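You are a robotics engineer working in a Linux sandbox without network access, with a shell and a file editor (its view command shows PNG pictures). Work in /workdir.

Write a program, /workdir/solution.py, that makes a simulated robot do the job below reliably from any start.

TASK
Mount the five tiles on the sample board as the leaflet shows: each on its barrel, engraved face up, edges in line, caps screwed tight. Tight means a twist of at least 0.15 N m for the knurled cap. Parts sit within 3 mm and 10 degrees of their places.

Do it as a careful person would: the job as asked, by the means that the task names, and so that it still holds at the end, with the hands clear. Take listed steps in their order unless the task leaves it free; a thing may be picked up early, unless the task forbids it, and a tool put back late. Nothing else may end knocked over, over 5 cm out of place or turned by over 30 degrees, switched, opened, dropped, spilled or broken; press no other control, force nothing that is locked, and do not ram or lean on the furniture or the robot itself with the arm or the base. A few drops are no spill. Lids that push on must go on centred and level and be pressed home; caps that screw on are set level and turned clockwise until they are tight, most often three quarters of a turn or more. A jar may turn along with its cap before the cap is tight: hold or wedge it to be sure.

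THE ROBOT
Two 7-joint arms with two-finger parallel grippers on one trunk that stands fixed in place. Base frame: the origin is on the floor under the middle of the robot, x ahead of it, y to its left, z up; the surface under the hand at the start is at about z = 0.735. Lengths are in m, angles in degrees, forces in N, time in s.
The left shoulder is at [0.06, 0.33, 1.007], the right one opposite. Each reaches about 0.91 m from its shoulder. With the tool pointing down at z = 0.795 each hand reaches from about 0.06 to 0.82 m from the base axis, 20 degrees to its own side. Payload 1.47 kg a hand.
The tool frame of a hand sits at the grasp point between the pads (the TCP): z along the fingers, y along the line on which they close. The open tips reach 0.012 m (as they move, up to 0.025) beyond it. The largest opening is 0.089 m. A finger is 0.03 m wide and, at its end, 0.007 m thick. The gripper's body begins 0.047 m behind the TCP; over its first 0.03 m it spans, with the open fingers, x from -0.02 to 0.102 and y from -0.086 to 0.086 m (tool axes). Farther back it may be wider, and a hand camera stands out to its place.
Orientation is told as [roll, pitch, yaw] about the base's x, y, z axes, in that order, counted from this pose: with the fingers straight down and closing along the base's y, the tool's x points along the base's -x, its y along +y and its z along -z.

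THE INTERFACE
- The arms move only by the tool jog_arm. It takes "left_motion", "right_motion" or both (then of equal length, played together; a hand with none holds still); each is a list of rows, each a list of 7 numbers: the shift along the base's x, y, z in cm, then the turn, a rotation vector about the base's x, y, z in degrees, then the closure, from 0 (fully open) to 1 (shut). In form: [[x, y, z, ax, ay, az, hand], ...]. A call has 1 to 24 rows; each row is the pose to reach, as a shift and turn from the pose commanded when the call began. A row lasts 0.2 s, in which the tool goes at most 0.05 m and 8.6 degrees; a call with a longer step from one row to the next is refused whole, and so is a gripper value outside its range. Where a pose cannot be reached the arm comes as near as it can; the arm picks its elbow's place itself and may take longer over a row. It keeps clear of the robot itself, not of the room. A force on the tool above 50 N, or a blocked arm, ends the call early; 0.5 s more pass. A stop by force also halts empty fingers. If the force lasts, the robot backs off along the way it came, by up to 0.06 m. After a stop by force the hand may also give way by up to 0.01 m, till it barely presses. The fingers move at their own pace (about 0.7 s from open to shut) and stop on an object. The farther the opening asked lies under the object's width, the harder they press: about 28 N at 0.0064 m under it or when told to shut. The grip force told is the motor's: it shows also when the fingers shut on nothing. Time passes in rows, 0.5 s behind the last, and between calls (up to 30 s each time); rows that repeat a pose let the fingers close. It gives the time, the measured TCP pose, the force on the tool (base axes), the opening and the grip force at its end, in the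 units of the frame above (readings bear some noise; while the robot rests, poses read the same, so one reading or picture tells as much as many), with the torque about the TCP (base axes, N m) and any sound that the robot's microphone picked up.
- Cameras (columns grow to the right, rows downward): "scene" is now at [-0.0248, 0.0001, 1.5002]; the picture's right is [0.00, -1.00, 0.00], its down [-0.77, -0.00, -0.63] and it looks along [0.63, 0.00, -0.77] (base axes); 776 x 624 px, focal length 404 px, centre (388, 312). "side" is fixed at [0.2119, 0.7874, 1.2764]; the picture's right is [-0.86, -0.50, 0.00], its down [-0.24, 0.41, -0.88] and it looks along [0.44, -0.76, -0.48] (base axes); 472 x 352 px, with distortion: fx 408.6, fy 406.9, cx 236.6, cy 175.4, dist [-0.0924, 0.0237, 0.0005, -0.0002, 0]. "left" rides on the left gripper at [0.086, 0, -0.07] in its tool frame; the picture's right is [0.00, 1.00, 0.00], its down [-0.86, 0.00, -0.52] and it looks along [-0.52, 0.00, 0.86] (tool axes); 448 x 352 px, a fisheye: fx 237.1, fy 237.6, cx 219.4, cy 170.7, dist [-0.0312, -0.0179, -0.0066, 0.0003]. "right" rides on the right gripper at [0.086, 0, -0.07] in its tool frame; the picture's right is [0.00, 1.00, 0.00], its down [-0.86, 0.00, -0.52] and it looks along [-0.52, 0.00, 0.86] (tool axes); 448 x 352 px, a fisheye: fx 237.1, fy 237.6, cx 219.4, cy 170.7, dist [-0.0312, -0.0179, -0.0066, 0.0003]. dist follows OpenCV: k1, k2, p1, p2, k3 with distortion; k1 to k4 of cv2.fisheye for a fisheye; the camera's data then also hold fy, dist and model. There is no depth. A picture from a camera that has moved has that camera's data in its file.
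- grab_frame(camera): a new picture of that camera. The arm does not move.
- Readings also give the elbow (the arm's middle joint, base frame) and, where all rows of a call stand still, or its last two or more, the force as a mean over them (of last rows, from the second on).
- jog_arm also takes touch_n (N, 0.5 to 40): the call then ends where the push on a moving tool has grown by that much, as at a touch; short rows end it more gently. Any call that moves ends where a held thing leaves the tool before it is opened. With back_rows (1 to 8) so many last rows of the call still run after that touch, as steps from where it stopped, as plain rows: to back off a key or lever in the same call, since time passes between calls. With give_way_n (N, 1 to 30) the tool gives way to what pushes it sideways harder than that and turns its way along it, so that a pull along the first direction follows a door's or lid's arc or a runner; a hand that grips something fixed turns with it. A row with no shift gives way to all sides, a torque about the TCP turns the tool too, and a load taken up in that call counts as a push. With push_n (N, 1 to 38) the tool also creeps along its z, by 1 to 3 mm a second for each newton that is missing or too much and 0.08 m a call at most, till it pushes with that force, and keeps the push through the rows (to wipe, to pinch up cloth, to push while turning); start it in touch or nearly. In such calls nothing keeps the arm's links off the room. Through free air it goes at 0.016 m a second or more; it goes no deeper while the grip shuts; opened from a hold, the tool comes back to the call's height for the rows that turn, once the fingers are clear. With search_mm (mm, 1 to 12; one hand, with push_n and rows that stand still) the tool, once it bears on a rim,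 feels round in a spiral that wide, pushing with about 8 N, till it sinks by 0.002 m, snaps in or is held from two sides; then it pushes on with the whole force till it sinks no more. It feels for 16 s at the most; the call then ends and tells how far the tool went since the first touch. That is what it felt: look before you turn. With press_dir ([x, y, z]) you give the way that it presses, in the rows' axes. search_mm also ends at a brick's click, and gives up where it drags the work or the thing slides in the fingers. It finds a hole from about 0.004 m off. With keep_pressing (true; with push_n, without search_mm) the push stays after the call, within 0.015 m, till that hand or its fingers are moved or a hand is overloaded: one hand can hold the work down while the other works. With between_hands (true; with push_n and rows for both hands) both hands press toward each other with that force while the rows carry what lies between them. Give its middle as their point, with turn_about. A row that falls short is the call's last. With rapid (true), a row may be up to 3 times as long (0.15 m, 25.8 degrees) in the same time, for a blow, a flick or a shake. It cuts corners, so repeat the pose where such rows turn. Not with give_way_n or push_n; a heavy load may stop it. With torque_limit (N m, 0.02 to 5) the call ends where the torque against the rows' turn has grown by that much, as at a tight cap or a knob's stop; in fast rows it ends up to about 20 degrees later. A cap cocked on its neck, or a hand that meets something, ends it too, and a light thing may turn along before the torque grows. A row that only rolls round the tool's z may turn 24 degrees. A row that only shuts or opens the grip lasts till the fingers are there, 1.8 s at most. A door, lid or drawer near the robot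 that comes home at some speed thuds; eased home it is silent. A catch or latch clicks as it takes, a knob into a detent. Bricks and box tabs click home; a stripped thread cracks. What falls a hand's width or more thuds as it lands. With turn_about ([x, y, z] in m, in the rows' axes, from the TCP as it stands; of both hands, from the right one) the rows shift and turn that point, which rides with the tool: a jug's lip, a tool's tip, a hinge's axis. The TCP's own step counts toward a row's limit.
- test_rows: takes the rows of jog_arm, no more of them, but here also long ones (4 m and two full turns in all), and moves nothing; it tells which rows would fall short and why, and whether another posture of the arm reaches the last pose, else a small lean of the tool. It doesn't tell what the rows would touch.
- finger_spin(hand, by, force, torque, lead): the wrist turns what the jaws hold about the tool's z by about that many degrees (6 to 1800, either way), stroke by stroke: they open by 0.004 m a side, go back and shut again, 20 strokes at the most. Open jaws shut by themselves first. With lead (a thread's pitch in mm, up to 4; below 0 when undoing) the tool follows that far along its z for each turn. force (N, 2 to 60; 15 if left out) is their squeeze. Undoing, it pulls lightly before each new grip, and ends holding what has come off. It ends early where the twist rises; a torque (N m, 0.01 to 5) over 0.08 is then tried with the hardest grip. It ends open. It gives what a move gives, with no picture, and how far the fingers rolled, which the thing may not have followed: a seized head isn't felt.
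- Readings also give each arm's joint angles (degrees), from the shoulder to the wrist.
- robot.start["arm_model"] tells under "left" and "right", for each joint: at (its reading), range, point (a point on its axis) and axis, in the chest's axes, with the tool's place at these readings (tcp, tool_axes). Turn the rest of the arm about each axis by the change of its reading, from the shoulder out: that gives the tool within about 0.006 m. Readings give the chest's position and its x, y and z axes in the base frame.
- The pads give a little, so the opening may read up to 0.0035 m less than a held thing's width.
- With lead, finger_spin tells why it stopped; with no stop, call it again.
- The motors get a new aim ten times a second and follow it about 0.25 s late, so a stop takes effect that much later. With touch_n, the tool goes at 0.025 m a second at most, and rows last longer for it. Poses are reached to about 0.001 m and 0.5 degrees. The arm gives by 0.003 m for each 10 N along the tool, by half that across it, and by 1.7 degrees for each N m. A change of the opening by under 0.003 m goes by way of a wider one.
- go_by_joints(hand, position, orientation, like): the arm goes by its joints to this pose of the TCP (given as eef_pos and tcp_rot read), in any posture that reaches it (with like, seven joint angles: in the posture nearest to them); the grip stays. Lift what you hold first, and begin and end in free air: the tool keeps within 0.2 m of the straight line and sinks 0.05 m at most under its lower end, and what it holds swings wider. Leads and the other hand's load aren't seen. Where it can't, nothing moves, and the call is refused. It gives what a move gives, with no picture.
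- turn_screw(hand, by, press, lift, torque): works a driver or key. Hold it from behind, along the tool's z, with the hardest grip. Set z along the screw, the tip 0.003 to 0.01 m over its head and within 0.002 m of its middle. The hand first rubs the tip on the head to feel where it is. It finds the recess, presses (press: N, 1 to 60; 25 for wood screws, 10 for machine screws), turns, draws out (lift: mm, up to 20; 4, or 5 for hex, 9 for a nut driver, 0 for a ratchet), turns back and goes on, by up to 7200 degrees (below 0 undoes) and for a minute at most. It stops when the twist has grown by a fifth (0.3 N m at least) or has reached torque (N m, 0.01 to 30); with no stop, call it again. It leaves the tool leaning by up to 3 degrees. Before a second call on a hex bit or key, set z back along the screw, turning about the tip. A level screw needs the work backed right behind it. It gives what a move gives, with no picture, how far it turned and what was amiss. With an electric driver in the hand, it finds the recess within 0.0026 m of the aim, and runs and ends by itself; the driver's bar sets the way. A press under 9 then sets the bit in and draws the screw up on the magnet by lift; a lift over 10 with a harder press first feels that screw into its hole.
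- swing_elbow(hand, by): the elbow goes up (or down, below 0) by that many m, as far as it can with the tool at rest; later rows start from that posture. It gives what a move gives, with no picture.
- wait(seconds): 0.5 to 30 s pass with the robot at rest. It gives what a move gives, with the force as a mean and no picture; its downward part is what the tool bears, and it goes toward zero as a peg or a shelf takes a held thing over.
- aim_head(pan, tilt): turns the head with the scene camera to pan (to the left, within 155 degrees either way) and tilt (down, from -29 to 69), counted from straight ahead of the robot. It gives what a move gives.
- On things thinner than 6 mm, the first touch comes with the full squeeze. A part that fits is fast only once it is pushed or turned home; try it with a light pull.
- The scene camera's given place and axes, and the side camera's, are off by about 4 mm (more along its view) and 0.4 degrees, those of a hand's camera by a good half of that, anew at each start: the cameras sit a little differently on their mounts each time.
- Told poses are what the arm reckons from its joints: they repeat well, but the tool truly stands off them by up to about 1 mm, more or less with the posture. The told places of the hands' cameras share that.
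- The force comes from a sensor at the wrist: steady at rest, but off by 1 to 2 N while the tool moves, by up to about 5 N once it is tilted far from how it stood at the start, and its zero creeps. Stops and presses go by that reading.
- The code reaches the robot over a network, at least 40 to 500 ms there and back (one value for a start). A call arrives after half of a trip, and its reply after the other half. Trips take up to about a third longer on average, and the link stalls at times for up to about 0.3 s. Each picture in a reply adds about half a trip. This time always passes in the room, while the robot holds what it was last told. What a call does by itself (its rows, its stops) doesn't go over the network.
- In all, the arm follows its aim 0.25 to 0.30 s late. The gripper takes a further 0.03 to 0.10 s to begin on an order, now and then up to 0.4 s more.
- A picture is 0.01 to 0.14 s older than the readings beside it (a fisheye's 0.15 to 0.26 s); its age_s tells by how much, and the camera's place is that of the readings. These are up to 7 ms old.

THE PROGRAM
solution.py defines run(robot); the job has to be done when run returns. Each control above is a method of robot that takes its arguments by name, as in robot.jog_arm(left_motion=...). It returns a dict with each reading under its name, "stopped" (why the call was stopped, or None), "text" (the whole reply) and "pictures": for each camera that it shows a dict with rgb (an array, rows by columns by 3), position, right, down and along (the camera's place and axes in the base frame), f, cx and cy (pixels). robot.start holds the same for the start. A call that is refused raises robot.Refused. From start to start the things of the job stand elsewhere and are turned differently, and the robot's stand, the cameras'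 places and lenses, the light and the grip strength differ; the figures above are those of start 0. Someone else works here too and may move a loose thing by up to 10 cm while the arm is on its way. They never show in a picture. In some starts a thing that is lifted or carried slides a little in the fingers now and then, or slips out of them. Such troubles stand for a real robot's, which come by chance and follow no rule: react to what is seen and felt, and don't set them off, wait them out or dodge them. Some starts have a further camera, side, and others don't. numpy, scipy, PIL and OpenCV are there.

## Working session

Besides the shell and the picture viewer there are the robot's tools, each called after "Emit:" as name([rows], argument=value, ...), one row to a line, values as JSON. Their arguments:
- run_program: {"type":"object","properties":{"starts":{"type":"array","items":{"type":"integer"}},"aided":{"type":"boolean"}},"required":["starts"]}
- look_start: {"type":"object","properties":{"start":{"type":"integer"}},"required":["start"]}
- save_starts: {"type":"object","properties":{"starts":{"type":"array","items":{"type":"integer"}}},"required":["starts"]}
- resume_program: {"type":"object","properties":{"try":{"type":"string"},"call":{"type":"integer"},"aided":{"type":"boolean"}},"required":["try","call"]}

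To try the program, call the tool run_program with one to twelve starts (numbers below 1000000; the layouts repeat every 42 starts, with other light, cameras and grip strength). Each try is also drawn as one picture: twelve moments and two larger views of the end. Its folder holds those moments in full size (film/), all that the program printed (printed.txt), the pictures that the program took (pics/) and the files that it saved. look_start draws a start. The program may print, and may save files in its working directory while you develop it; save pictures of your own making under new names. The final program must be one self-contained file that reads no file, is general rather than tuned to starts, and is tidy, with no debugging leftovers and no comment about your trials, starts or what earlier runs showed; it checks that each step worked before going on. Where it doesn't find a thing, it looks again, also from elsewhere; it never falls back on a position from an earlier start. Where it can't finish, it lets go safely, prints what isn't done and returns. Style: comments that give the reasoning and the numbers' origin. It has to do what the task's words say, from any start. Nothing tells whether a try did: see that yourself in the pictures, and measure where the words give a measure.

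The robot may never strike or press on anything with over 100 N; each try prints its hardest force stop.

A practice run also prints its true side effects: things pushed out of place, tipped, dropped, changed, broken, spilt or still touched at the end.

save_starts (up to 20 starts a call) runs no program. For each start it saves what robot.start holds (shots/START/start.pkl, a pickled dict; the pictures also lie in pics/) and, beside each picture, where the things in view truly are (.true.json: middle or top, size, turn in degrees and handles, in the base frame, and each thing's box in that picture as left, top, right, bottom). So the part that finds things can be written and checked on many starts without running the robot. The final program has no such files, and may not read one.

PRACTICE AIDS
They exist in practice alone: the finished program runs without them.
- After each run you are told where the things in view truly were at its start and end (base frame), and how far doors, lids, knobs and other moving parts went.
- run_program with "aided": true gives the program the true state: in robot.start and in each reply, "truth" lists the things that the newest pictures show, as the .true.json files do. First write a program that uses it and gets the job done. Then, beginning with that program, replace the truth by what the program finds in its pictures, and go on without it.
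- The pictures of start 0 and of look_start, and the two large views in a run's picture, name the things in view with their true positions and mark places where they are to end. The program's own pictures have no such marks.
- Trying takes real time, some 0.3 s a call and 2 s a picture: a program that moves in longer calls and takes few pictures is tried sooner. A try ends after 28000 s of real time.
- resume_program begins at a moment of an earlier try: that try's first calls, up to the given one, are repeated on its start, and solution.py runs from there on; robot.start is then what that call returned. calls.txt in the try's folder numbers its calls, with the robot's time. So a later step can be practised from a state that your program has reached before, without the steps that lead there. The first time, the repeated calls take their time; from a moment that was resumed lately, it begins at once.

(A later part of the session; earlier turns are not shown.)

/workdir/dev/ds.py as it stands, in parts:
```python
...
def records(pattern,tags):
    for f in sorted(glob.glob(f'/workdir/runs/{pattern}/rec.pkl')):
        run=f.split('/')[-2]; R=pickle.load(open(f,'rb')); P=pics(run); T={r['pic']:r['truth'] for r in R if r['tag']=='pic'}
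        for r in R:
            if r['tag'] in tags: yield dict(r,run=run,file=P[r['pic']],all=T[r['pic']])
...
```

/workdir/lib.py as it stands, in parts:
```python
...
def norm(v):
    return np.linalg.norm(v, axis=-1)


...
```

```bash
cd /workdir; cat src/g_job.py
```

```text
STEPS = ([("short barrel", stud) for stud in FRONT] + [("tall barrel", stud) for stud in BACK]
         + [(stud, stud) for stud in TILES] + [("cap", stud) for stud in TILES])


class Missing(Exception):
    """A part is nowhere to be found within reach."""


class Job:
    def __init__(self, robot):
        self.robot = robot
        self.arms = [Arm(robot, "right"), Arm(robot, "left")]
        self.bench = Bench()
        self.screwings = {stud: Screwing(self.bench, stud) for stud in STUDS}
        self.stale = True               # the board has to be found anew
        self.slip = None                # a slip that has not been cleared up yet
        self.missed = []                # places of failed grips on dropped parts
        self.cap_top = np.array([1.0, 0, 0])    # the way that a lying cap's closed end is taken to look

    # ---- moving about

    def nearest_arm(self, point):
        return min(self.arms, key=lambda arm: norm(point[:2] - arm.shoulder[:2]))

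    def travel(self, arm, position, heading, lean):
        """Goes over the table at a safe height, by a way nearer to the robot if the leaflet is in the straight one."""
        for other in self.arms:
            if other is not arm:
                other.park()
        arm.rise()
        hand = hand_points(WIDEST)
        if self.bench.survey and any(self.bench.leaflet_gap(place + hand @ axes.T).min() < 0.005
                                     for place, axes in arm.way(position, heading, lean)[:-1]):
            dbg('DETOUR')  #DBG
            for end, turn in ((arm.position, ()), (position, (heading, lean))):
                nearer = np.clip(norm(end[:2] - arm.shoulder[:2]) - 0.5, 0, 0.15)
                arm.go(end - at_height(nearer * direction(arm.bearing(end)), 0), *turn)
        arm.go(position, heading, lean, rest=1)

    # ---- looking

    def take_stock(self):
        bench = self.bench
        for arm in self.arms:
            arm.park()
        for pan, tilt in ((None, None), (8, 52), (-5, 45), (20, 58)):
            if pan is not None:
                self.robot.aim_head(pan=pan, tilt=tilt)
            view = View(self.robot.grab_frame(camera="scene")["pictures"]["scene"])
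            board = Survey(view).find_board() if self.stale else bench.board
            if board is not None:
                break
        else:
            raise Setback("the board is not to be seen")
        if self.stale:
            bench.board = board
            for arm in [arm for arm in self.arms if not arm.camera_fix.any()] or [self.nearest_arm(board)]:
                self.measure_board(arm)
        Fit([view], BOARD_OUTLINE, bench.board, BOARD_TOP, (0.025, 0.008, 0.004),
            (0, 0, 0, 0, 0, 0.004, 0.004, 0.008, 0.007, 0.007, 0.007), True)
        survey = Survey(view)
        survey.map_room(bench.board)
        bench.survey, self.stale = survey, False
        bench.enter([p for p in survey.find_parts(bench.board)
                     if self.nearest_arm(p.xy).least_lean(p.kind, p.xy) is not None], 0.025)
        dbg('stock', bench.board, survey.leaflet, [(p.kind, p.xy) for p in bench.loose])  #DBG

    def board_view(self, view):
        for part in self.bench.on_studs():
            if part.kind in TILES:
                view.hide(part.hull())
        return view

    def measure_board(self, arm):
        start = self.bench.board
        arm.set_opening(WIDEST)
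        bearing = arm.bearing(start)
        distance = min(norm(start[:2] - arm.shoulder[:2]), 0.66)
        views = []
        for swing in (-80, 0, 80) if arm.side == "right" else (80, 0, -80):
            spot = arm.shoulder[:2] + distance * direction(bearing) - 0.04 * direction(bearing + swing)
            self.travel(arm, at_height(spot, 0.88), bearing + swing, 0)
            views.append(self.board_view(arm.view()))
        for view in views:
            view.correct(np.zeros(6))
        plan = Plan(views[1], start[:2], 0.23, 0.002, BOARD_TOP)
        score, yaw = plan.match(BOARD_OUTLINE, start[2] + np.arange(-3, 3.1, 1.5))
        i = np.unravel_index(np.argmax(np.where(norm(plan.xy - start[:2]) < 0.04, score, -1)), score.shape)
        fit = Fit(views, BOARD_OUTLINE, [*plan.xy[i], yaw[i]], BOARD_TOP, (0.012, 0.005, 0.002),
                  (0.02, 0.02, 5, 0.0002, 0, 0.003, 0.003, 0.005, 0.005, 0.005, 0.005), True)
        dbg('calib', arm.side, fit.pose, fit.fix * 1e3, fit.seen, fit.agree)  #DBG
        if fit.agree < 0.7 or fit.seen < 80:
            raise Setback("the board is not where the head camera showed it")
        arm.camera_fix = fit.fix
        self.bench.board = fit.pose + (0, 0, 180 * (sum(lettering_in_front(view, fit.pose) for view in views) < 0))

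    def look_at_stud(self, arm, kind, stud, lean):
        """Hovers by a stud and brings the board's pose up to date; returns the view and the turn to mount with."""
        bench = self.bench
        turn = bench.mounting_turn(arm, kind, stud, lean)
        heading, xy = bench.board[2] + turn, bench.stud(stud)
        self.travel(arm, at_height(xy - 0.03 * direction(heading) - 0.02 * direction(arm.bearing(xy)), AIM), heading, lean)
        view = arm.view()
        fit = Fit([self.board_view(copy.deepcopy(view))], BOARD_OUTLINE, bench.board, BOARD_TOP, (0.008, 0.004, 0.002),
                  (0.004, 0.004, 2, 0.0002, 0.0005), True)
        dbg('track', (fit.pose - bench.board) * (1e3, 1e3, 1), 'raised', fit.raised * 1e3, fit.seen, fit.agree, fit.doubt * 1e3)  #DBG
        if fit.agree < 0.7 or fit.seen < 30:
            self.stale = True
            raise Setback("the board has moved")
        bench.board = fit.pose
        return view, turn

    def inspect(self, arm, part, leans=LEANS):
        """Looks at a listed part from two places and ends over it; returns the part that truly stands there."""
        bench = self.bench
        gap, heading, lean = bench.best_grip(arm, part, leans)
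        if gap is None:
            bench.loose.remove(part)
            return None
        arm.set_opening(WIDTH[part.kind] + 0.012)
        over = part.xy + grip_offset(part.kind, heading, lean)[:2]
        views = []
        for xy, z in ((over - 0.04 * (direction(heading) + direction(arm.bearing(over))), AIM), (over, TRAVEL)):
            self.travel(arm, at_height(xy, z), heading, lean)
            views.append(arm.view())
        seen = bench.parts_in(views, part.xy, 0.10)
        rec('inspect', centre=part.xy, fix=arm.camera_fix, board=bench.board, seen=[(p.kind, p.xy, p.yaw, p.axis[2]) for p in seen], heading=heading, lean=lean)  #DBG
        found = min(seen, key=lambda p: norm(p.xy - part.xy), default=None)
        bench.loose.remove(part)
        if found and norm(found.xy - part.xy) < 0.028 and found.axis[2] > 0:
            found.sure = True
        else:
            found = None
            bench.unclear.append(Part(None, part.xy))
        bench.enter([p for p in seen if p.axis[2] > 0])
        dbg('look', part.kind, part.xy, '->', found and (found.kind, (found.xy - part.xy) * 1e3), [(p.kind, p.xy) for p in seen if p is not found])  #DBG
        return found

    # ---- picking up and putting down

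    def pick(self, arm, part, leans):
        """Picks up a standing part; returns the lean used, or None if it turns out not to be there."""
        kind = part.kind
        for _ in range(4):
            expected, part = part, self.inspect(arm, part, leans)
            if part is None or part.kind != kind:
                return None
            gap, heading, lean = self.bench.best_grip(arm, part, leans)
            if gap is None:
                return None
            if norm(part.xy - expected.xy) < 0.015 and abs(wrap(heading - arm.heading)) < 45 and abs(lean - arm.lean) < 7:
                break
        tcp = at_height(part.xy, TABLE) + grip_offset(kind, heading, lean)
        dbg('pick', arm.side, kind, 'gap', gap, 'swing', wrap(heading - arm.bearing(part.xy)), 'lean', lean)  #DBG
        arm.go(tcp + 0.05 * UP, heading, lean)
        if arm.touch_down(tcp, 5) and arm.position[2] > tcp[2] + 0.002:
            raise Setback(f"the fingers met something beside the {kind}")
        arm.take(part, WIDTH[kind])
        self.bench.loose.remove(part)
        arm.rise()
        return lean

    def put_down(self, arm, xy, heading, lean):
        part, axes = arm.held, tool_axes(heading, lean)
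        over = xy - (axes @ arm.offset)[:2]
        lowest = TABLE - (hand_points(arm.width)[:24] @ axes[2]).min()
        self.travel(arm, at_height(over, TRAVEL), heading, lean)
        arm.glide(at_height(over, lowest + 0.04), step=0.02)
        arm.touch_down(at_height(over, lowest - 0.001), 5, step=0.004)
        dbg('put down', part.kind, xy, 'lean', lean, 'above', (arm.position[2] - lowest) * 1e3)  #DBG
        if arm.position[2] > lowest + 0.013:
            self.bench.unclear.append(Part(None, xy))
            raise Setback("something lies on the spot")
        self.bench.loose.append(Part(part.kind, xy, heading))
        arm.let_go()
        arm.rise()

    def fetch(self, kind, stud, takers, lean):
        """Ends with a part of this kind in one of the hands that can mount it at this lean; returns that arm."""
        bench, goal = self.bench, self.bench.stud(stud)
        searches = self.searches(kind)
        for _ in range(150):
            options = []
            for part in bench.loose:
                if part.kind == kind or (kind not in TILES and part.kind not in TILES and not part.sure):
                    gaps = {arm: bench.best_grip(arm, part, [lean])[0] for arm in takers}
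                    direct = [arm for arm, gap in gaps.items() if gap is not None and gap > 0.002]
                    arm = min(direct, key=lambda a: a.parked) if direct else self.nearest_arm(part.xy)
                    cost = 3 * (part.kind != kind) + (not direct) + 0.3 * arm.parked + norm(part.xy - goal)
                    options.append((cost, part, arm, bool(direct)))
            if not options:
                if not next(searches, False):
                    break
                continue
            _, part, arm, direct = min(options, key=lambda option: option[0])
            if part.kind != kind:
                self.inspect(arm, part)
                continue
            used = self.pick(arm, part, [lean] if direct else LEANS)
            if used is not None and direct:
                return arm
            if used is not None:
                xy = bench.free_spot(arm.held, goal, lambda xy: arm.can_grip(kind, xy, arm.bearing(xy), used) and any(
                    taker.can_grip(kind, xy + 0.01 * direction(taker.bearing(xy)), taker.bearing(xy) + 32, lean)
                    for taker in takers))
                self.put_down(arm, xy, arm.bearing(xy), used)
        raise Missing(f"no {kind} is to be found")

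    # ---- parts that have gone astray

    def board_spots(self):
        return list(placed([(-0.125, 0), (0, 0), (0.125, 0)], self.bench.board))

    def searches(self, kind):
        """Ever wider searches for a part; the caller sees after each one whether that has turned up."""
        bench = self.bench
        for wider in (False, True):
            if wider:
                self.take_stock()
                yield True
            while bench.unclear:
                place = bench.unclear[-1]
                self.rescue(kind, place.xy)
                bench.unclear = [p for p in bench.unclear if norm(p.xy - place.xy) > 0.04]
                yield True
        grid = np.mgrid[0.43:1:0.15, -0.6:0.75:0.15].reshape(2, -1).T
        grid = grid[(bench.survey.at(bench.survey.to_edge, grid + (0.05, 0)) > 0) & (board_distance(grid, bench.board) > 0)]
        for xy in self.board_spots() + sorted(grid, key=lambda xy: xy[0] + 0.5 * abs(xy[1] - bench.board[1])):
            self.rescue(kind, xy)
            yield True

    def clear_up(self):
        """Makes sure that a part that has slipped does not stay on the board."""
        kind, path = self.slip.kind, self.slip.path
        spots = self.board_spots()
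        for xy in path:
            if min(norm(xy - spots)) > 0.09:
                spots.append(xy)
        if not any(self.rescue(kind, xy) for xy in sorted(spots, key=lambda xy: norm(xy - path[1]))):
            self.take_stock()
        self.slip = None

    def rescue(self, kind, xy):
        """Looks round a spot for a part that lies amiss and stands it on the table; tells whether there was one."""
        for attempt in range(7):
            stray = self.examine(kind, xy)
            if stray is None:
                return attempt > 0
            xy = self.set_right(stray)
        return True

    def examine(self, kind, xy):
        """Lists the parts that stand round a spot, from three views; returns one of this kind that lies amiss."""
        bench, arm = self.bench, self.nearest_arm(xy)
        heading, views = arm.bearing(xy), []
        for ahead, aside in ((0, 0.06), (0, -0.06), (0.025, 0)):
            for lean in range(12, 50, 6):
                place = at_height(xy + turned((ahead - 0.033 - 0.0024 * lean, aside), heading), AIM)
                hand = place + hand_points(WIDEST) @ tool_axes(heading, lean).T
                if arm.reaches(place, heading, lean) and bench.leaflet_gap(hand).min() > 0.02:
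                    arm.set_opening(WIDEST)
                    self.travel(arm, place, heading, lean)
                    views.append(arm.view())
                    break
        if len(views) < 2:
            return None
        dbg('EXAMINE', kind, xy, len(views))  #DBG
        rec('examine', kind=kind, centre=xy, fix=arm.camera_fix, board=bench.board, mounted=list(bench.mounted), n=len(views))  #DBG

        def alike(part):
            return (part.kind in TILES) == (kind in TILES)

        def untried(xy):
            return sum(norm(xy - place) < 0.012 for place in self.missed) < 4

        standing = bench.parts_in(views, xy, 0.1)
        bench.enter([p for p in standing if p.axis[2] > 0])
        for part in standing:
            if part.axis[2] < 0 and alike(part) and untried(part.xy):
                return Part(kind, part.xy, part.yaw, axis=part.axis)
        on_studs = bench.on_studs()
        for part in filter(alike, standing + on_studs):
            if not any(norm(p.xy - part.xy) < 0.001 and p.kind in TILES and p.foot > part.foot for p in on_studs):
                for view in views:
                    view.hide(part.hull())

        def allowed(poses):
            place = poses[:, :2]
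            free = bench.gaps(poses[:, :3], on_studs) > (0.001 if kind in TILES else 0.003)
            return free & untried(place) & (bench.survey.at(bench.survey.to_edge, place + (0.02, 0)) > 0)

        stray = find_stray(views, kind, xy, 0.09, allowed)
        if stray and kind not in TILES and abs(stray.axis[2]) < 0.85:
            toward = self.cap_top if kind == "cap" else np.r_[direction(heading), 0]
            stray.axis = stray.axis * np.copysign(1, stray.axis[:2] @ toward[:2])
            stray.yaw = azimuth(stray.axis)
        elif stray:
            stray.axis = stray.axis * np.sign(stray.axis[2])
        return stray

    def grasp(self, part):
        """Grips a part that lies anywhere in any attitude, another way after each failure; returns arm and lean."""
        grips = self.bench.awkward_grips(self.arms, part)
        failures = sum(norm(part.xy - place) < 0.012 for place in self.missed)
        self.missed.append(part.xy)
        if not grips:
            raise Setback(f"the {part.kind} lies out of reach")
        arm, heading, lean, width = grips[failures % len(grips)]
        tcp = at_height(part.xy, part.foot) + grip_offset(part.kind, heading, lean)
        dbg('GRASP', arm.side, part.kind, part.xy, part.foot, part.axis, 'swing', wrap(heading - arm.bearing(part.xy)), 'lean', lean, 'width', width, 'gap', self.bench.clearance(tcp, heading, lean, width, part))  #DBG
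        arm.set_opening(width + 0.014)
        self.travel(arm, at_height(tcp[:2], TRAVEL + 0.005), heading, lean)
        if arm.touch_down(tcp, 4):
            dbg('  touch above', (arm.position[2] - tcp[2]) * 1e3)  #DBG
            if arm.position[2] > tcp[2] + 0.008:
                raise Setback(f"the fingers met something beside the {part.kind}")
            arm.go(arm.position + 0.0015 * UP)
        arm.take(part, width)
        self.missed.pop()
        return arm, lean

    def set_right(self, stray):
        """Puts a stray on a free spot of the table, tipping it over if the grip allows that; returns the spot."""
        bench, kind = self.bench, stray.kind
        bench.loose, bench.unclear = ([p for p in parts if norm(p.xy - stray.xy) > 0.02] for parts in (bench.loose, bench.unclear))
        arm, lean = self.grasp(stray)
        axis = stray.axis @ arm.axes
        swing = np.clip(wrap(arm.heading - stray.yaw), -100, 100) if abs(stray.axis[2]) < 0.85 else 0
        tipping = TIPPING[kind in TILES]
        lean = tipping[1] if lean < 0 else lean
        arm.rise()

        def suits(xy):
            heading = arm.bearing(xy) + swing
            tcp = at_height(xy, TABLE) + grip_offset(kind, heading, lean)
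            return (norm(xy - arm.shoulder[:2]) > 0.42 and arm.can_grip(kind, xy, arm.bearing(xy), tipping[0])
                    and arm.can_grip(kind, xy, heading, lean) and bench.clearance(tcp, heading, lean, WIDTH[kind]) > 0.005)

        xy = bench.free_spot(stray, stray.xy, suits)
        heading = arm.bearing(xy) + swing
        self.put_down(arm, xy, heading, lean)
        self.cap_top = tool_axes(heading, lean) @ axis
        return xy

    # ---- mounting

    def set_on(self, arm, stud, lean):
        """Lowers the held part onto its stud."""
        bench, kind = self.bench, arm.held.kind
        tip, seat = tip_height(stud), seat_height(kind, stud)

        def tcp(z):
            return at_height(bench.stud(stud), z) - tool_axes(heading, lean) @ arm.offset

        def underside():
            return (arm.position + arm.axes @ arm.offset)[2]

        for _ in range(3):
            _, turn = self.look_at_stud(arm, kind, stud, lean)
            heading = bench.board[2] + turn
            arm.go(tcp(tip + 0.016), heading, lean)
            arm.glide(tcp(tip + 0.004), heading, lean, step=0.006)
            arm.touch_down(tcp(tip - 0.006), 6, step=0.0015)
            dbg('INSERT', kind, stud, 'sink', (tip - underside()) * 1e3, 'err', (arm.position - tcp(tip))[:2] * 1e3, arm.read('wrist_force'))  #DBG
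            if underside() > tip - (0.0025 if kind == "cap" else 0.004):
                arm.jog([np.zeros(6)] * 3, push_n=5, search_mm=4, press_dir=[0, 0, -1])
                dbg('SEARCH sink', (tip - underside()) * 1e3, 'err', (arm.position - tcp(tip))[:2] * 1e3, 'relative', turned((arm.position - tcp(tip))[:2] * 1e3, -heading))  #DBG
            if kind != "cap" and underside() < tip - 0.003:
                for force in (3, 6):
                    if underside() > seat + 0.0015:
                        arm.touch_down(arm.position + (seat - 0.002 - underside()) * UP, force, step=0.004)
                dbg('SEAT', kind, stud, (underside() - seat) * 1e3)  #DBG
            if underside() < (tip - 0.0025 if kind == "cap" else seat + 0.003):
                bench.mounted.append((kind, stud))
                return
        raise Setback(f"the {kind} does not go onto its stud")

    def seen_seated(self, arm, kind, stud, lean):
        """How clearly a barrel's or tile's outline shows where it should sit, and by how much a tile is turned."""
        view, _ = self.look_at_stud(arm, kind, stud, lean)
        part, prism = self.bench.seated(kind, stud), Prism(kind)
        offsets = np.mgrid[-3:3.1:0.75, -3:3.1:0.75, :1, :1, :1, -30:30:1.5 if kind in TILES else 60].reshape(6, -1).T
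        scores = prism.score([view], np.r_[part.xy, part.top - prism.half, 0, 0, part.yaw] + offsets * (1e-3, 1e-3, 0, 0, 0, 1))
        dbg('SEEN', kind, stud, scores.max(), offsets[scores.argmax()])  #DBG
        return scores.max(), offsets[scores.argmax(), 5] * (kind in TILES)

    def straighten(self, stud, error):
        tile = self.bench.seated(stud, stud)
        tile.yaw += error
        arm, lean = self.grasp(tile)
        arm.held, heading = None, arm.heading - error
        arm.glide(at_height(tile.xy, tile.foot) - tool_axes(heading, lean) @ arm.offset, heading, lean, rest=1)
        arm.let_go()

    def mount(self, kind, stud):
        bench, screwing = self.bench, self.screwings[stud]
        if self.stale:
            self.take_stock()
        if self.slip:
            self.clear_up()
        takers, lean = bench.mounting_leans(self.arms, kind, stud)
        arm = min(takers, key=lambda arm: arm.parked)
        if (kind, stud) not in bench.mounted:
            arm = self.fetch(kind, stud, takers, lean)
            self.set_on(arm, stud, lean)
        if kind == "cap" and not screwing.tight:
            self.approach_cap(arm, stud, lean).tighten()
        if arm.closure == 1:
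            arm.let_go()
        score, error = self.seen_seated(arm, stud if kind == "cap" else kind, stud, lean)
        if kind != "cap" and score < 0.45:
            bench.mounted.remove((kind, stud))
            raise Slip(kind, bench.stud(stud), bench.stud(stud))
        if abs(error) > 5 and score > 0.45:
            if kind == "cap":
                self.approach_cap(arm, stud, lean).loosen()
                arm.let_go()
            self.straighten(stud, error)
            raise Setback(f"the {stud} tile had turned out of line")

    def approach_cap(self, arm, stud, lean):
        screwing = self.screwings[stud]
        if not arm.held:
            arm.set_opening(WIDTH["cap"] + 0.012)
            self.look_at_stud(arm, "cap", stud, lean)
        holding = bool(arm.held)
        screwing.begin(arm, lean)
        if not holding:
            arm.go(np.r_[screwing.grip_place()[:2], TRAVEL])
            if arm.touch_down(screwing.grip_place(), 5):
                raise Setback("the fingers met something beside the cap")
        return screwing

    def recover(self):
        """Leaves both hands empty and above the work."""
        for arm in self.arms:
            if arm.parked:
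                continue
            if not arm.held:
                arm.let_go()
            arm.rise()
            if arm.held:
                kind, lean = arm.held.kind, round(arm.lean)
                xy = self.bench.free_spot(arm.held, arm.position[:2], lambda xy: arm.can_grip(kind, xy, arm.bearing(xy), lean))
                self.put_down(arm, xy, arm.bearing(xy), lean)

    def attempt(self, action, *arguments):
        """Tells whether an action went through; a setback is reported and a slip is kept in mind."""
        try:
            action(*arguments)
        except (Setback, self.robot.Refused) as why:
            dbg('SETBACK', why)  #DBG
            print("Setback:", why)
            self.slip = why if isinstance(why, Slip) else self.slip
            return False
        return True

    def carry_out(self, step):
        for _ in range(10):
            dbg('STEP', step)  #DBG
            if self.attempt(self.mount, *step):
                return True
            if not any(self.attempt(self.recover) for _ in range(4)):
                break
        return False


def run(robot):
    robot = Spy(robot)  #DBG
    job, left = Job(robot), list(STEPS)
    hook(job)  #DBG
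    try:
        while left and job.carry_out(left[0]):
            left.pop(0)
    except Missing as why:
        print("Giving up:", why)
    except Exception:  #DBG
        import traceback; traceback.print_exc(file=__import__('sys').stdout)  #DBG
    for arm in job.arms:
        any(job.attempt(arm.park) for _ in range(3))
    robot.grab_frame(camera="scene")  #DBG
    print("Not done: " + ", ".join(f"{kind} on the {stud} tile's stud" for kind, stud in left) if left else "All done.")
    finish()  #DBG
```

```bash
cd /workdir; cat src/z_dbg.py dev/hook0.py dev/mkhook.py dev/ds.py dev/data.py; ls runs | tail -30; ls dev
```

```text
_T = [0.0]
def _f(x):
    if isinstance(x, (float, np.floating)): return '%.3f' % x
    if isinstance(x, np.ndarray): return '[' + ' '.join(('%.4f' if abs(x).max() < 1.2 else '%.2f') % v for v in x.ravel()) + ']'
    if isinstance(x, (list, tuple)): return '(' + ', '.join(_f(v) for v in x) + ')'
    return str(x)
def dbg(*a): print('%.1f' % _T[0], *[_f(x) for x in a])
def note(arm, *a):
    r = arm.reply; _T[0] = r['time']
    print('   . %.1f' % r['time'], arm.side[0], *a, _f(arm.position), 'h%.0f l%.1f' % (arm.heading, arm.lean), 'w%.4f' % arm.width, 'F', r[arm.side + '_wrist_force'], 'Mz', r[arm.side + '_moment'][2], 'J7', r[arm.side + '_joint angles'][6], r['stopped'] or '')
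_R = []; _N = [0]; _TR = [None]
class Spy:
    def __init__(s, r): s.r = r
    def __getattr__(s, k): return getattr(s.r, k)
    def grab_frame(s, **k):
        r = s.r.grab_frame(**k); _N[0] += 1; _TR[0] = r.get('truth'); _R.append(dict(tag='pic', pic=_N[0] - 1, t=_T[0], truth=_TR[0])); return r
def rec(tag, **k): _R.append(dict(tag=tag, pic=_N[0] - 1, t=_T[0], **k))
def finish():
    import pickle; pickle.dump(_R, open('rec.pkl', 'wb')); print(' ' * 4000)
def hook(job): pass
def hook(job):
    robot=job.robot
    b=[t for t in robot.start['truth'] if 'board' in t['name']]
    if not b or not any(norm(np.array(b[0]['centre'][:2])-c)<0.004 for c in DROP_BOARDS): return
    rng=np.random.default_rng(int(abs(robot.start['left_eef_pos'][0])*1e4+robot.start['pictures']['scene']['rgb'][::50,::50].sum()))
    todo=set(map(tuple,[STEPS[rng.integers(3)],STEPS[3+rng.integers(2)],STEPS[5+rng.integers(3)],STEPS[8+rng.integers(2)],STEPS[10],STEPS[11],STEPS[13]]))
    print('DROP MODE',todo)
    def no_screw(self): self.tight=True
    Screwing.tighten=no_screw
    plain=job.set_on
    def set_on(arm,stud,lean):
        kind=arm.held.kind
        if (kind,stud) in todo:
            todo.remove((kind,stud)); xy=job.bench.stud(stud)
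            heading=job.bench.board[2]+job.bench.mounting_turn(arm,kind,stud,lean)
            goal=at_height(xy-0.03*direction(heading)*rng.random(),AIM-0.03*rng.random())
            start=arm.aim; t=min(rng.random()*1.25,1); arm.held=None
            if t<1:
                n=int(max(norm(goal-start)/0.045,3))+1; k=int(t*n)
                arm.reply=robot.jog_arm(**{arm.side+'_motion':[[*(100*(goal-start)*(i+1)/n).tolist(),0,0,0,1.0 if i<k else 1-(WIDTH[kind]+0.02)/WIDEST] for i in range(n)]}); arm.aim=arm.position
            else:
                arm.go(goal,heading,lean); arm.grip(WIDTH[kind]+0.02)
            robot.wait(seconds=2); robot.grab_frame(camera='scene')
            name={'cap':'knurled cap'}.get(kind,kind+' tile' if kind in TILES else kind)
            dbg('DROPPED',kind,'t',t,[(x['centre'],x['tilt']) for x in _TR[0] if x['name']==name and not any(norm(np.array(x['centre'][:2])-p.xy)<0.015 and (p.kind==kind or p.kind is None) for p in job.bench.loose+job.bench.on_studs())])
            raise Slip(kind,start,arm.position)
        plain(arm,stud,lean)
    job.set_on=set_on
"""usage: mkhook.py start start ...  -> dev/hook.py; in these starts the harness opens the fingers on the way (practice only)"""
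import sys,json,glob
C=[]
for s in sys.argv[1:]:
    f=glob.glob(f'/workdir/shots/{int(s)%42}/pics/*scene.true.json')[0]
    C.append([t for t in json.load(open(f))['things'] if 'board' in t['name']][0]['centre'][:2])
open('/workdir/dev/hook.py','w').write('DROP_BOARDS=%r\n'%C+open('/workdir/dev/hook0.py').read())
import pickle,glob,sys,json,cv2,numpy as np
sys.path.insert(0,'/workdir/dev'); sys.path.insert(0,'/workdir')
from data import sheet
from pic import pics
def load(f):
    d=json.load(open(f[:-4]+'.json')); d['rgb']=cv2.imread(f)[...,::-1].copy(); return d
def records(pattern,tags):
    for f in sorted(glob.glob(f'/workdir/runs/{pattern}/rec.pkl')):
        run=f.split('/')[-2]; R=pickle.load(open(f,'rb')); P=pics(run); T={r['pic']:r['truth'] for r in R if r['tag']=='pic'}
        for r in R:
            if r['tag'] in tags: yield dict(r,run=run,file=P[r['pic']],all=T[r['pic']])
def strays():
    G={}
    for r in records('019_start*',('stray',)): G.setdefault((r['run'],r['n']),[]).append(r)
    return list(G.values())
import pickle,glob,numpy as np
def runs():
    for f in sorted(glob.glob('/workdir/runs/01[12]_start*/log.pkl'),key=lambda f:int(f.split('start')[1].split('/')[0])):
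        T,log=pickle.load(open(f,'rb')); yield int(f.split('start')[1].split('/')[0]),T,log
def sheet(ims,cols,path='/workdir/v/m.png',rgb=True):
    import cv2
    h=max(i.shape[0] for i in ims); w=max(i.shape[1] for i in ims)
    ims=[np.pad(np.clip(i if i.ndim==3 else np.dstack([i]*3),0,255).astype(np.uint8),((0,h-i.shape[0]+2),(0,w-i.shape[1]+2),(0,0))) for i in ims]
    while len(ims)%cols: ims.append(np.zeros_like(ims[0]))
    m=np.vstack([np.hstack(ims[i:i+cols]) for i in range(0,len(ims),cols)])
    cv2.imwrite(path,m[...,::-1] if rgb else m)
015_start63
016_start101
016_start106
016_start109
016_start112
016_start115
016_start86
016_start88
016_start89
016_start92
016_start93
016_start94
016_start97
017_start92
018_start112
019_start126
019_start128
019_start129
019_start131
019_start132
019_start133
019_start137
019_start138
019_start140
019_start141
019_start142
019_start143
020_start0
021_start128
021_start86
crop.py
data.py
dropexp.py
ds.py
e1.py
e2.py
e3.py
e4.py
e5.py
e6.py
e7.py
fix.pkl
held.py
hook.py
hook0.py
lib0.py
lib1.py
mkhook.py
mont.py
pic.py
t1.py
t2.py
t3.py
t4.py
t5.py
t6.py
t7.py
t8.py
t9.py
truth40.pkl
u1.py
u2.py
u3.py
u4.py
u5.py
u6.py
u7.py
vis0.py
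```

```bash
cd /workdir; cat dev/pic.py; cat > dev/w1.py <<'E'
from ds import *
for r in records('021_start*',('inspect',)):
    for k,xy,yaw,az in r['seen']:
        if np.linalg.norm(xy-r['centre'])>0.028: continue
        c=[t for t in r['all'] if np.linalg.norm(np.array(t['centre'][:2])-xy)<0.012]
        if not c: print('??',k,xy); continue
        t=c[0]; e=(xy-np.array(t['centre'][:2]))*1e3; h=np.radians(r['heading'])
        print(r['run'],r['pic'],k,'|',t['name'],'err along %.2f across %.2f'%(e@[np.cos(h),np.sin(h)],e@[-np.sin(h),np.cos(h)]),'h %.0f lean %d'%(r['heading'],r['lean']), 'fix',np.round(r['fix']*1e3,1))
E
cd dev; python3 w1.py; grep -h -E 'INSERT|SEARCH|track|calib' ../runs/021_start128/printed.txt
```

```text
import glob,sys
def pics(run): return sorted([f for f in glob.glob(f'/workdir/runs/{run}/pics/*.png') if not f.split('/')[-1].startswith('000_')],key=lambda f:int(f.split('/')[-1].split('_')[0]))
def at(run,t):
    ts=[float(l.split()[1]) for l in open(f'/workdir/runs/{run}/calls.txt') if 'grab_frame' in l]
    i=min(range(len(ts)),key=lambda i:abs(ts[i]-t-0.1)); return pics(run)[i]
if __name__=='__main__': print(*[at(sys.argv[1],float(t)) for t in sys.argv[2:]])
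021_start128 8 cap | knurled cap err along -0.25 across -0.73 h 20 lean 0 fix [-0.5 -0.6 -2.7  0.8 -1.3 -0.7]
021_start128 10 cap | knurled cap err along -1.23 across -0.31 h -20 lean 0 fix [-0.5 -0.6 -2.7  0.8 -1.3 -0.7]
021_start128 12 tall barrel | tall barrel err along -0.17 across -1.56 h 20 lean 0 fix [-0.5 -0.6 -2.7  0.8 -1.3 -0.7]
021_start128 14 cap | knurled cap err along -0.69 across -1.09 h -33 lean 0 fix [-0.5 -0.6 -2.7  0.8 -1.3 -0.7]
021_start128 16 short barrel | short barrel err along -0.62 across -1.03 h -35 lean 0 fix [-0.5 -0.6 -2.7  0.8 -1.3 -0.7]
021_start128 18 short barrel | short barrel err along -0.79 across -0.92 h -35 lean 0 fix [-0.5 -0.6 -2.7  0.8 -1.3 -0.7]
021_start128 27 short barrel | short barrel err along -0.51 across -1.22 h 7 lean 0 fix [-0.5 -0.6 -2.7  0.8 -1.3 -0.7]
021_start128 31 short barrel | short barrel err along -0.42 across -0.84 h -42 lean 0 fix [-0.5 -0.6 -2.7  0.8 -1.3 -0.7]
021_start128 33 short barrel | short barrel err along -0.14 across -0.96 h -42 lean 0 fix [-0.5 -0.6 -2.7  0.8 -1.3 -0.7]
021_start128 37 cap | knurled cap err along -0.61 across -1.68 h -55 lean 0 fix [-0.5 -0.6 -2.7  0.8 -1.3 -0.7]
021_start128 39 short barrel | short barrel err along -0.49 across -0.84 h 37 lean 0 fix [-0.5 -0.6 -2.7  0.8 -1.3 -0.7]
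021_start128 41 short barrel | short barrel err along -1.00 across -0.32 h 37 lean 0 fix [-0.5 -0.6 -2.7  0.8 -1.3 -0.7]
021_start128 45 tall barrel | tall barrel err along -0.29 across -1.64 h 19 lean 0 fix [-0.5 -0.6 -2.7  0.8 -1.3 -0.7]
021_start128 49 tall barrel | tall barrel err along 0.28 across -0.82 h 9 lean 0 fix [-0.2  0.6 -1.8 -3.5  6.7  4.2]
021_start128 51 tall barrel | tall barrel err along 0.44 across -0.35 h -0 lean 0 fix [-0.2  0.6 -1.8 -3.5  6.7  4.2]
021_start128 53 tall barrel | tall barrel err along -0.63 across -0.54 h -37 lean 0 fix [-0.5 -0.6 -2.7  0.8 -1.3 -0.7]
021_start128 69 tall barrel | tall barrel err along 0.17 across -0.27 h -95 lean 0 fix [-0.5 -0.6 -2.7  0.8 -1.3 -0.7]
021_start128 73 white | white tile err along -0.49 across -0.80 h -10 lean 0 fix [-0.5 -0.6 -2.7  0.8 -1.3 -0.7]
021_start128 77 beige | beige tile err along 0.23 across -1.07 h -60 lean 0 fix [-0.5 -0.6 -2.7  0.8 -1.3 -0.7]
021_start128 89 beige | beige tile err along -0.27 across -0.86 h -42 lean 0 fix [-0.5 -0.6 -2.7  0.8 -1.3 -0.7]
021_start128 93 black | black tile err along 0.81 across -1.05 h -0 lean 0 fix [-0.2  0.6 -1.8 -3.5  6.7  4.2]
021_start128 97 red | red tile err along -0.58 across -1.23 h 0 lean 0 fix [-0.5 -0.6 -2.7  0.8 -1.3 -0.7]
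021_start128 101 teal | teal tile err along 0.19 across -1.32 h -20 lean 0 fix [-0.5 -0.6 -2.7  0.8 -1.3 -0.7]
021_start86 8 cap | knurled cap err along 0.47 across -0.08 h 20 lean 0 fix [ 0.7  0.7 -2.2 -1.1  3.1  1.8]
021_start86 10 cap | knurled cap err along -0.35 across 0.75 h -20 lean 0 fix [ 0.7  0.7 -2.2 -1.1  3.1  1.8]
021_start86 12 tall barrel | tall barrel err along 0.18 across -0.04 h 20 lean 0 fix [ 0.7  0.7 -2.2 -1.1  3.1  1.8]
021_start86 14 cap | knurled cap err along 0.38 across -0.51 h -33 lean 0 fix [ 0.7  0.7 -2.2 -1.1  3.1  1.8]
021_start86 16 short barrel | short barrel err along -0.47 across -0.39 h -35 lean 0 fix [ 0.7  0.7 -2.2 -1.1  3.1  1.8]
021_start86 18 short barrel | short barrel err along -0.58 across -0.54 h -35 lean 0 fix [ 0.7  0.7 -2.2 -1.1  3.1  1.8]
021_start86 22 short barrel | short barrel err along 0.15 across -0.25 h -42 lean 0 fix [ 0.7  0.7 -2.2 -1.1  3.1  1.8]
021_start86 24 short barrel | short barrel err along 0.11 across -0.59 h -42 lean 0 fix [ 0.7  0.7 -2.2 -1.1  3.1  1.8]
021_start86 28 cap | knurled cap err along -0.14 across -1.72 h -55 lean 0 fix [ 0.7  0.7 -2.2 -1.1  3.1  1.8]
021_start86 30 short barrel | short barrel err along 0.31 across 0.02 h 37 lean 0 fix [ 0.7  0.7 -2.2 -1.1  3.1  1.8]
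021_start86 32 short barrel | short barrel err along 0.43 across -0.40 h 37 lean 0 fix [ 0.7  0.7 -2.2 -1.1  3.1  1.8]
021_start86 66 tall barrel | tall barrel err along -1.65 across -0.03 h 9 lean 0 fix [ 1.8 -0.5  2.4  0.2 -0.5 -0.5]
021_start86 68 cap | knurled cap err along -1.78 across 0.77 h -8 lean 0 fix [ 1.8 -0.5  2.4  0.2 -0.5 -0.5]
021_start86 95 short barrel | short barrel err along -0.07 across -0.25 h 21 lean 0 fix [ 0.7  0.7 -2.2 -1.1  3.1  1.8]
?? tall barrel [0.68060989 0.55066441]
021_start86 111 tall barrel | tall barrel err along 0.02 across -0.78 h 6 lean 0 fix [ 0.7  0.7 -2.2 -1.1  3.1  1.8]
021_start86 115 tall barrel | tall barrel err along -1.61 across -0.28 h -0 lean 0 fix [ 1.8 -0.5  2.4  0.2 -0.5 -0.5]
021_start86 117 tall barrel | tall barrel err along -0.33 across -0.64 h -37 lean 0 fix [ 0.7  0.7 -2.2 -1.1  3.1  1.8]
021_start86 121 white | white tile err along -0.23 across -0.02 h -10 lean 0 fix [ 0.7  0.7 -2.2 -1.1  3.1  1.8]
021_start86 139 white | white tile err along 0.04 across -0.46 h 8 lean 0 fix [ 0.7  0.7 -2.2 -1.1  3.1  1.8]
021_start86 143 beige | beige tile err along 0.71 across -1.71 h -60 lean 0 fix [ 0.7  0.7 -2.2 -1.1  3.1  1.8]
021_start86 147 black | black tile err along -1.30 across 0.13 h -0 lean 0 fix [ 1.8 -0.5  2.4  0.2 -0.5 -0.5]
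021_start86 151 red | red tile err along -0.52 across -0.29 h 0 lean 0 fix [ 0.7  0.7 -2.2 -1.1  3.1  1.8]
021_start86 178 teal | teal tile err along 0.58 across -0.05 h 9 lean 0 fix [ 0.7  0.7 -2.2 -1.1  3.1  1.8]
22.7 calib right [0.65 0.16 274.78] [-0.17 0.58 -1.77 -3.55 6.72 4.22] 344 1.000
37.1 calib left [0.65 0.16 274.76] [-0.55 -0.58 -2.70 0.85 -1.29 -0.66] 489 0.998
116.6 track [0.0231 -0.6326 0.0184] raised -0.047 128 0.992 [0.1644 0.2001]
121.0 INSERT short barrel white sink 1.500 err [0.1314 -0.0703] [0.2000 -0.1000 0.5000]
126.2 SEARCH sink 28.900 err [-0.2686 0.4297] relative [-0.2319 0.4506]
129.5 track [0.0100 -0.6879 -0.0294] raised -0.275 131 1.000 [0.1583 0.1990]
145.0 track [-0.3279 0.1442 -0.1321] raised 0.585 185 1.000 [0.1091 0.2143]
149.3 INSERT short barrel beige sink 5.700 err [0.2251 0.4199] [0.7000 0.2000 0.0000]
155.1 track [-0.0204 0.3717 0.0986] raised -0.421 179 1.000 [0.1137 0.2144]
181.5 track [0.1691 -0.1383 -0.0141] raised 0.023 137 1.000 [0.1429 0.2009]
186.0 INSERT short barrel black sink 0.899 err [0.3081 0.6009] [0.0000 0.6000 0.2000]
192.2 SEARCH sink 29.300 err [-0.19 2.00] relative [-0.03 2.01]
196.7 track [0.1522 0.6784 0.1041] raised 0.160 134 1.000 [0.1480 0.2016]
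210.9 track [0.2945 0.0671 -0.0167] raised -0.224 193 0.995 [0.1410 0.2029]
215.4 INSERT tall barrel red sink 2.301 err [0.0294 0.0104] [0.4000 -0.1000 -0.4000]
225.5 SEARCH sink 43.001 err [-1.37 -0.99] relative [-1.45 -0.87]
228.8 track [-0.4770 0.0001 0.0839] raised -0.487 192 0.990 [0.1452 0.2065]
340.6 track [0.3702 -0.3729 -0.0736] raised 0.204 199 0.995 [0.1428 0.2059]
345.3 INSERT tall barrel teal sink 2.600 err [-0.0030 0.6994] [0.0000 0.1000 -0.1000]
355.7 SEARCH sink 43.293 err [-2.20 0.30] relative [-2.17 0.48]
359.1 track [-2.44 0.01 -0.38] raised 0.002 119 1.000 [0.2516 0.2270]
372.2 track [0.0593 -0.7748 -0.1708] raised -0.002 100 1.000 [0.2326 0.2224]
376.7 INSERT white white sink 6.002 err [0.2246 0.0473] [0.6000 0.3000 -0.1000]
381.7 track [0.4662 0.3825 -0.0029] raised 0.075 99 1.000 [0.2354 0.2256]
474.3 track [0.0016 0.1106 0.0339] raised 0.036 115 1.000 [0.1186 0.3400]
478.9 INSERT beige beige sink 5.396 err [-0.0180 0.4918] [3.10 0.40 0.20]
483.9 track [-0.0159 0.2930 0.0206] raised 0.113 133 1.000 [0.1153 0.3290]
501.9 track [1.32 0.47 -0.16] raised -0.430 96 1.000 [0.2362 0.2403]
506.4 INSERT black black sink 6.100 err [0.0197 0.3215] [0.70 1.50 0.30]
512.5 track [0.4879 -0.1290 0.0153] raised -0.348 95 1.000 [0.2373 0.2378]
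530.2 track [-1.78 0.05 0.23] raised -0.221 114 0.991 [0.1855 0.3990]
534.6 INSERT red red sink 5.602 err [-0.5853 0.5833] [0.7000 0.1000 -0.2000]
541.0 track [-0.1370 -0.2681 -0.0627] raised -0.119 139 0.986 [0.1802 0.3469]
```

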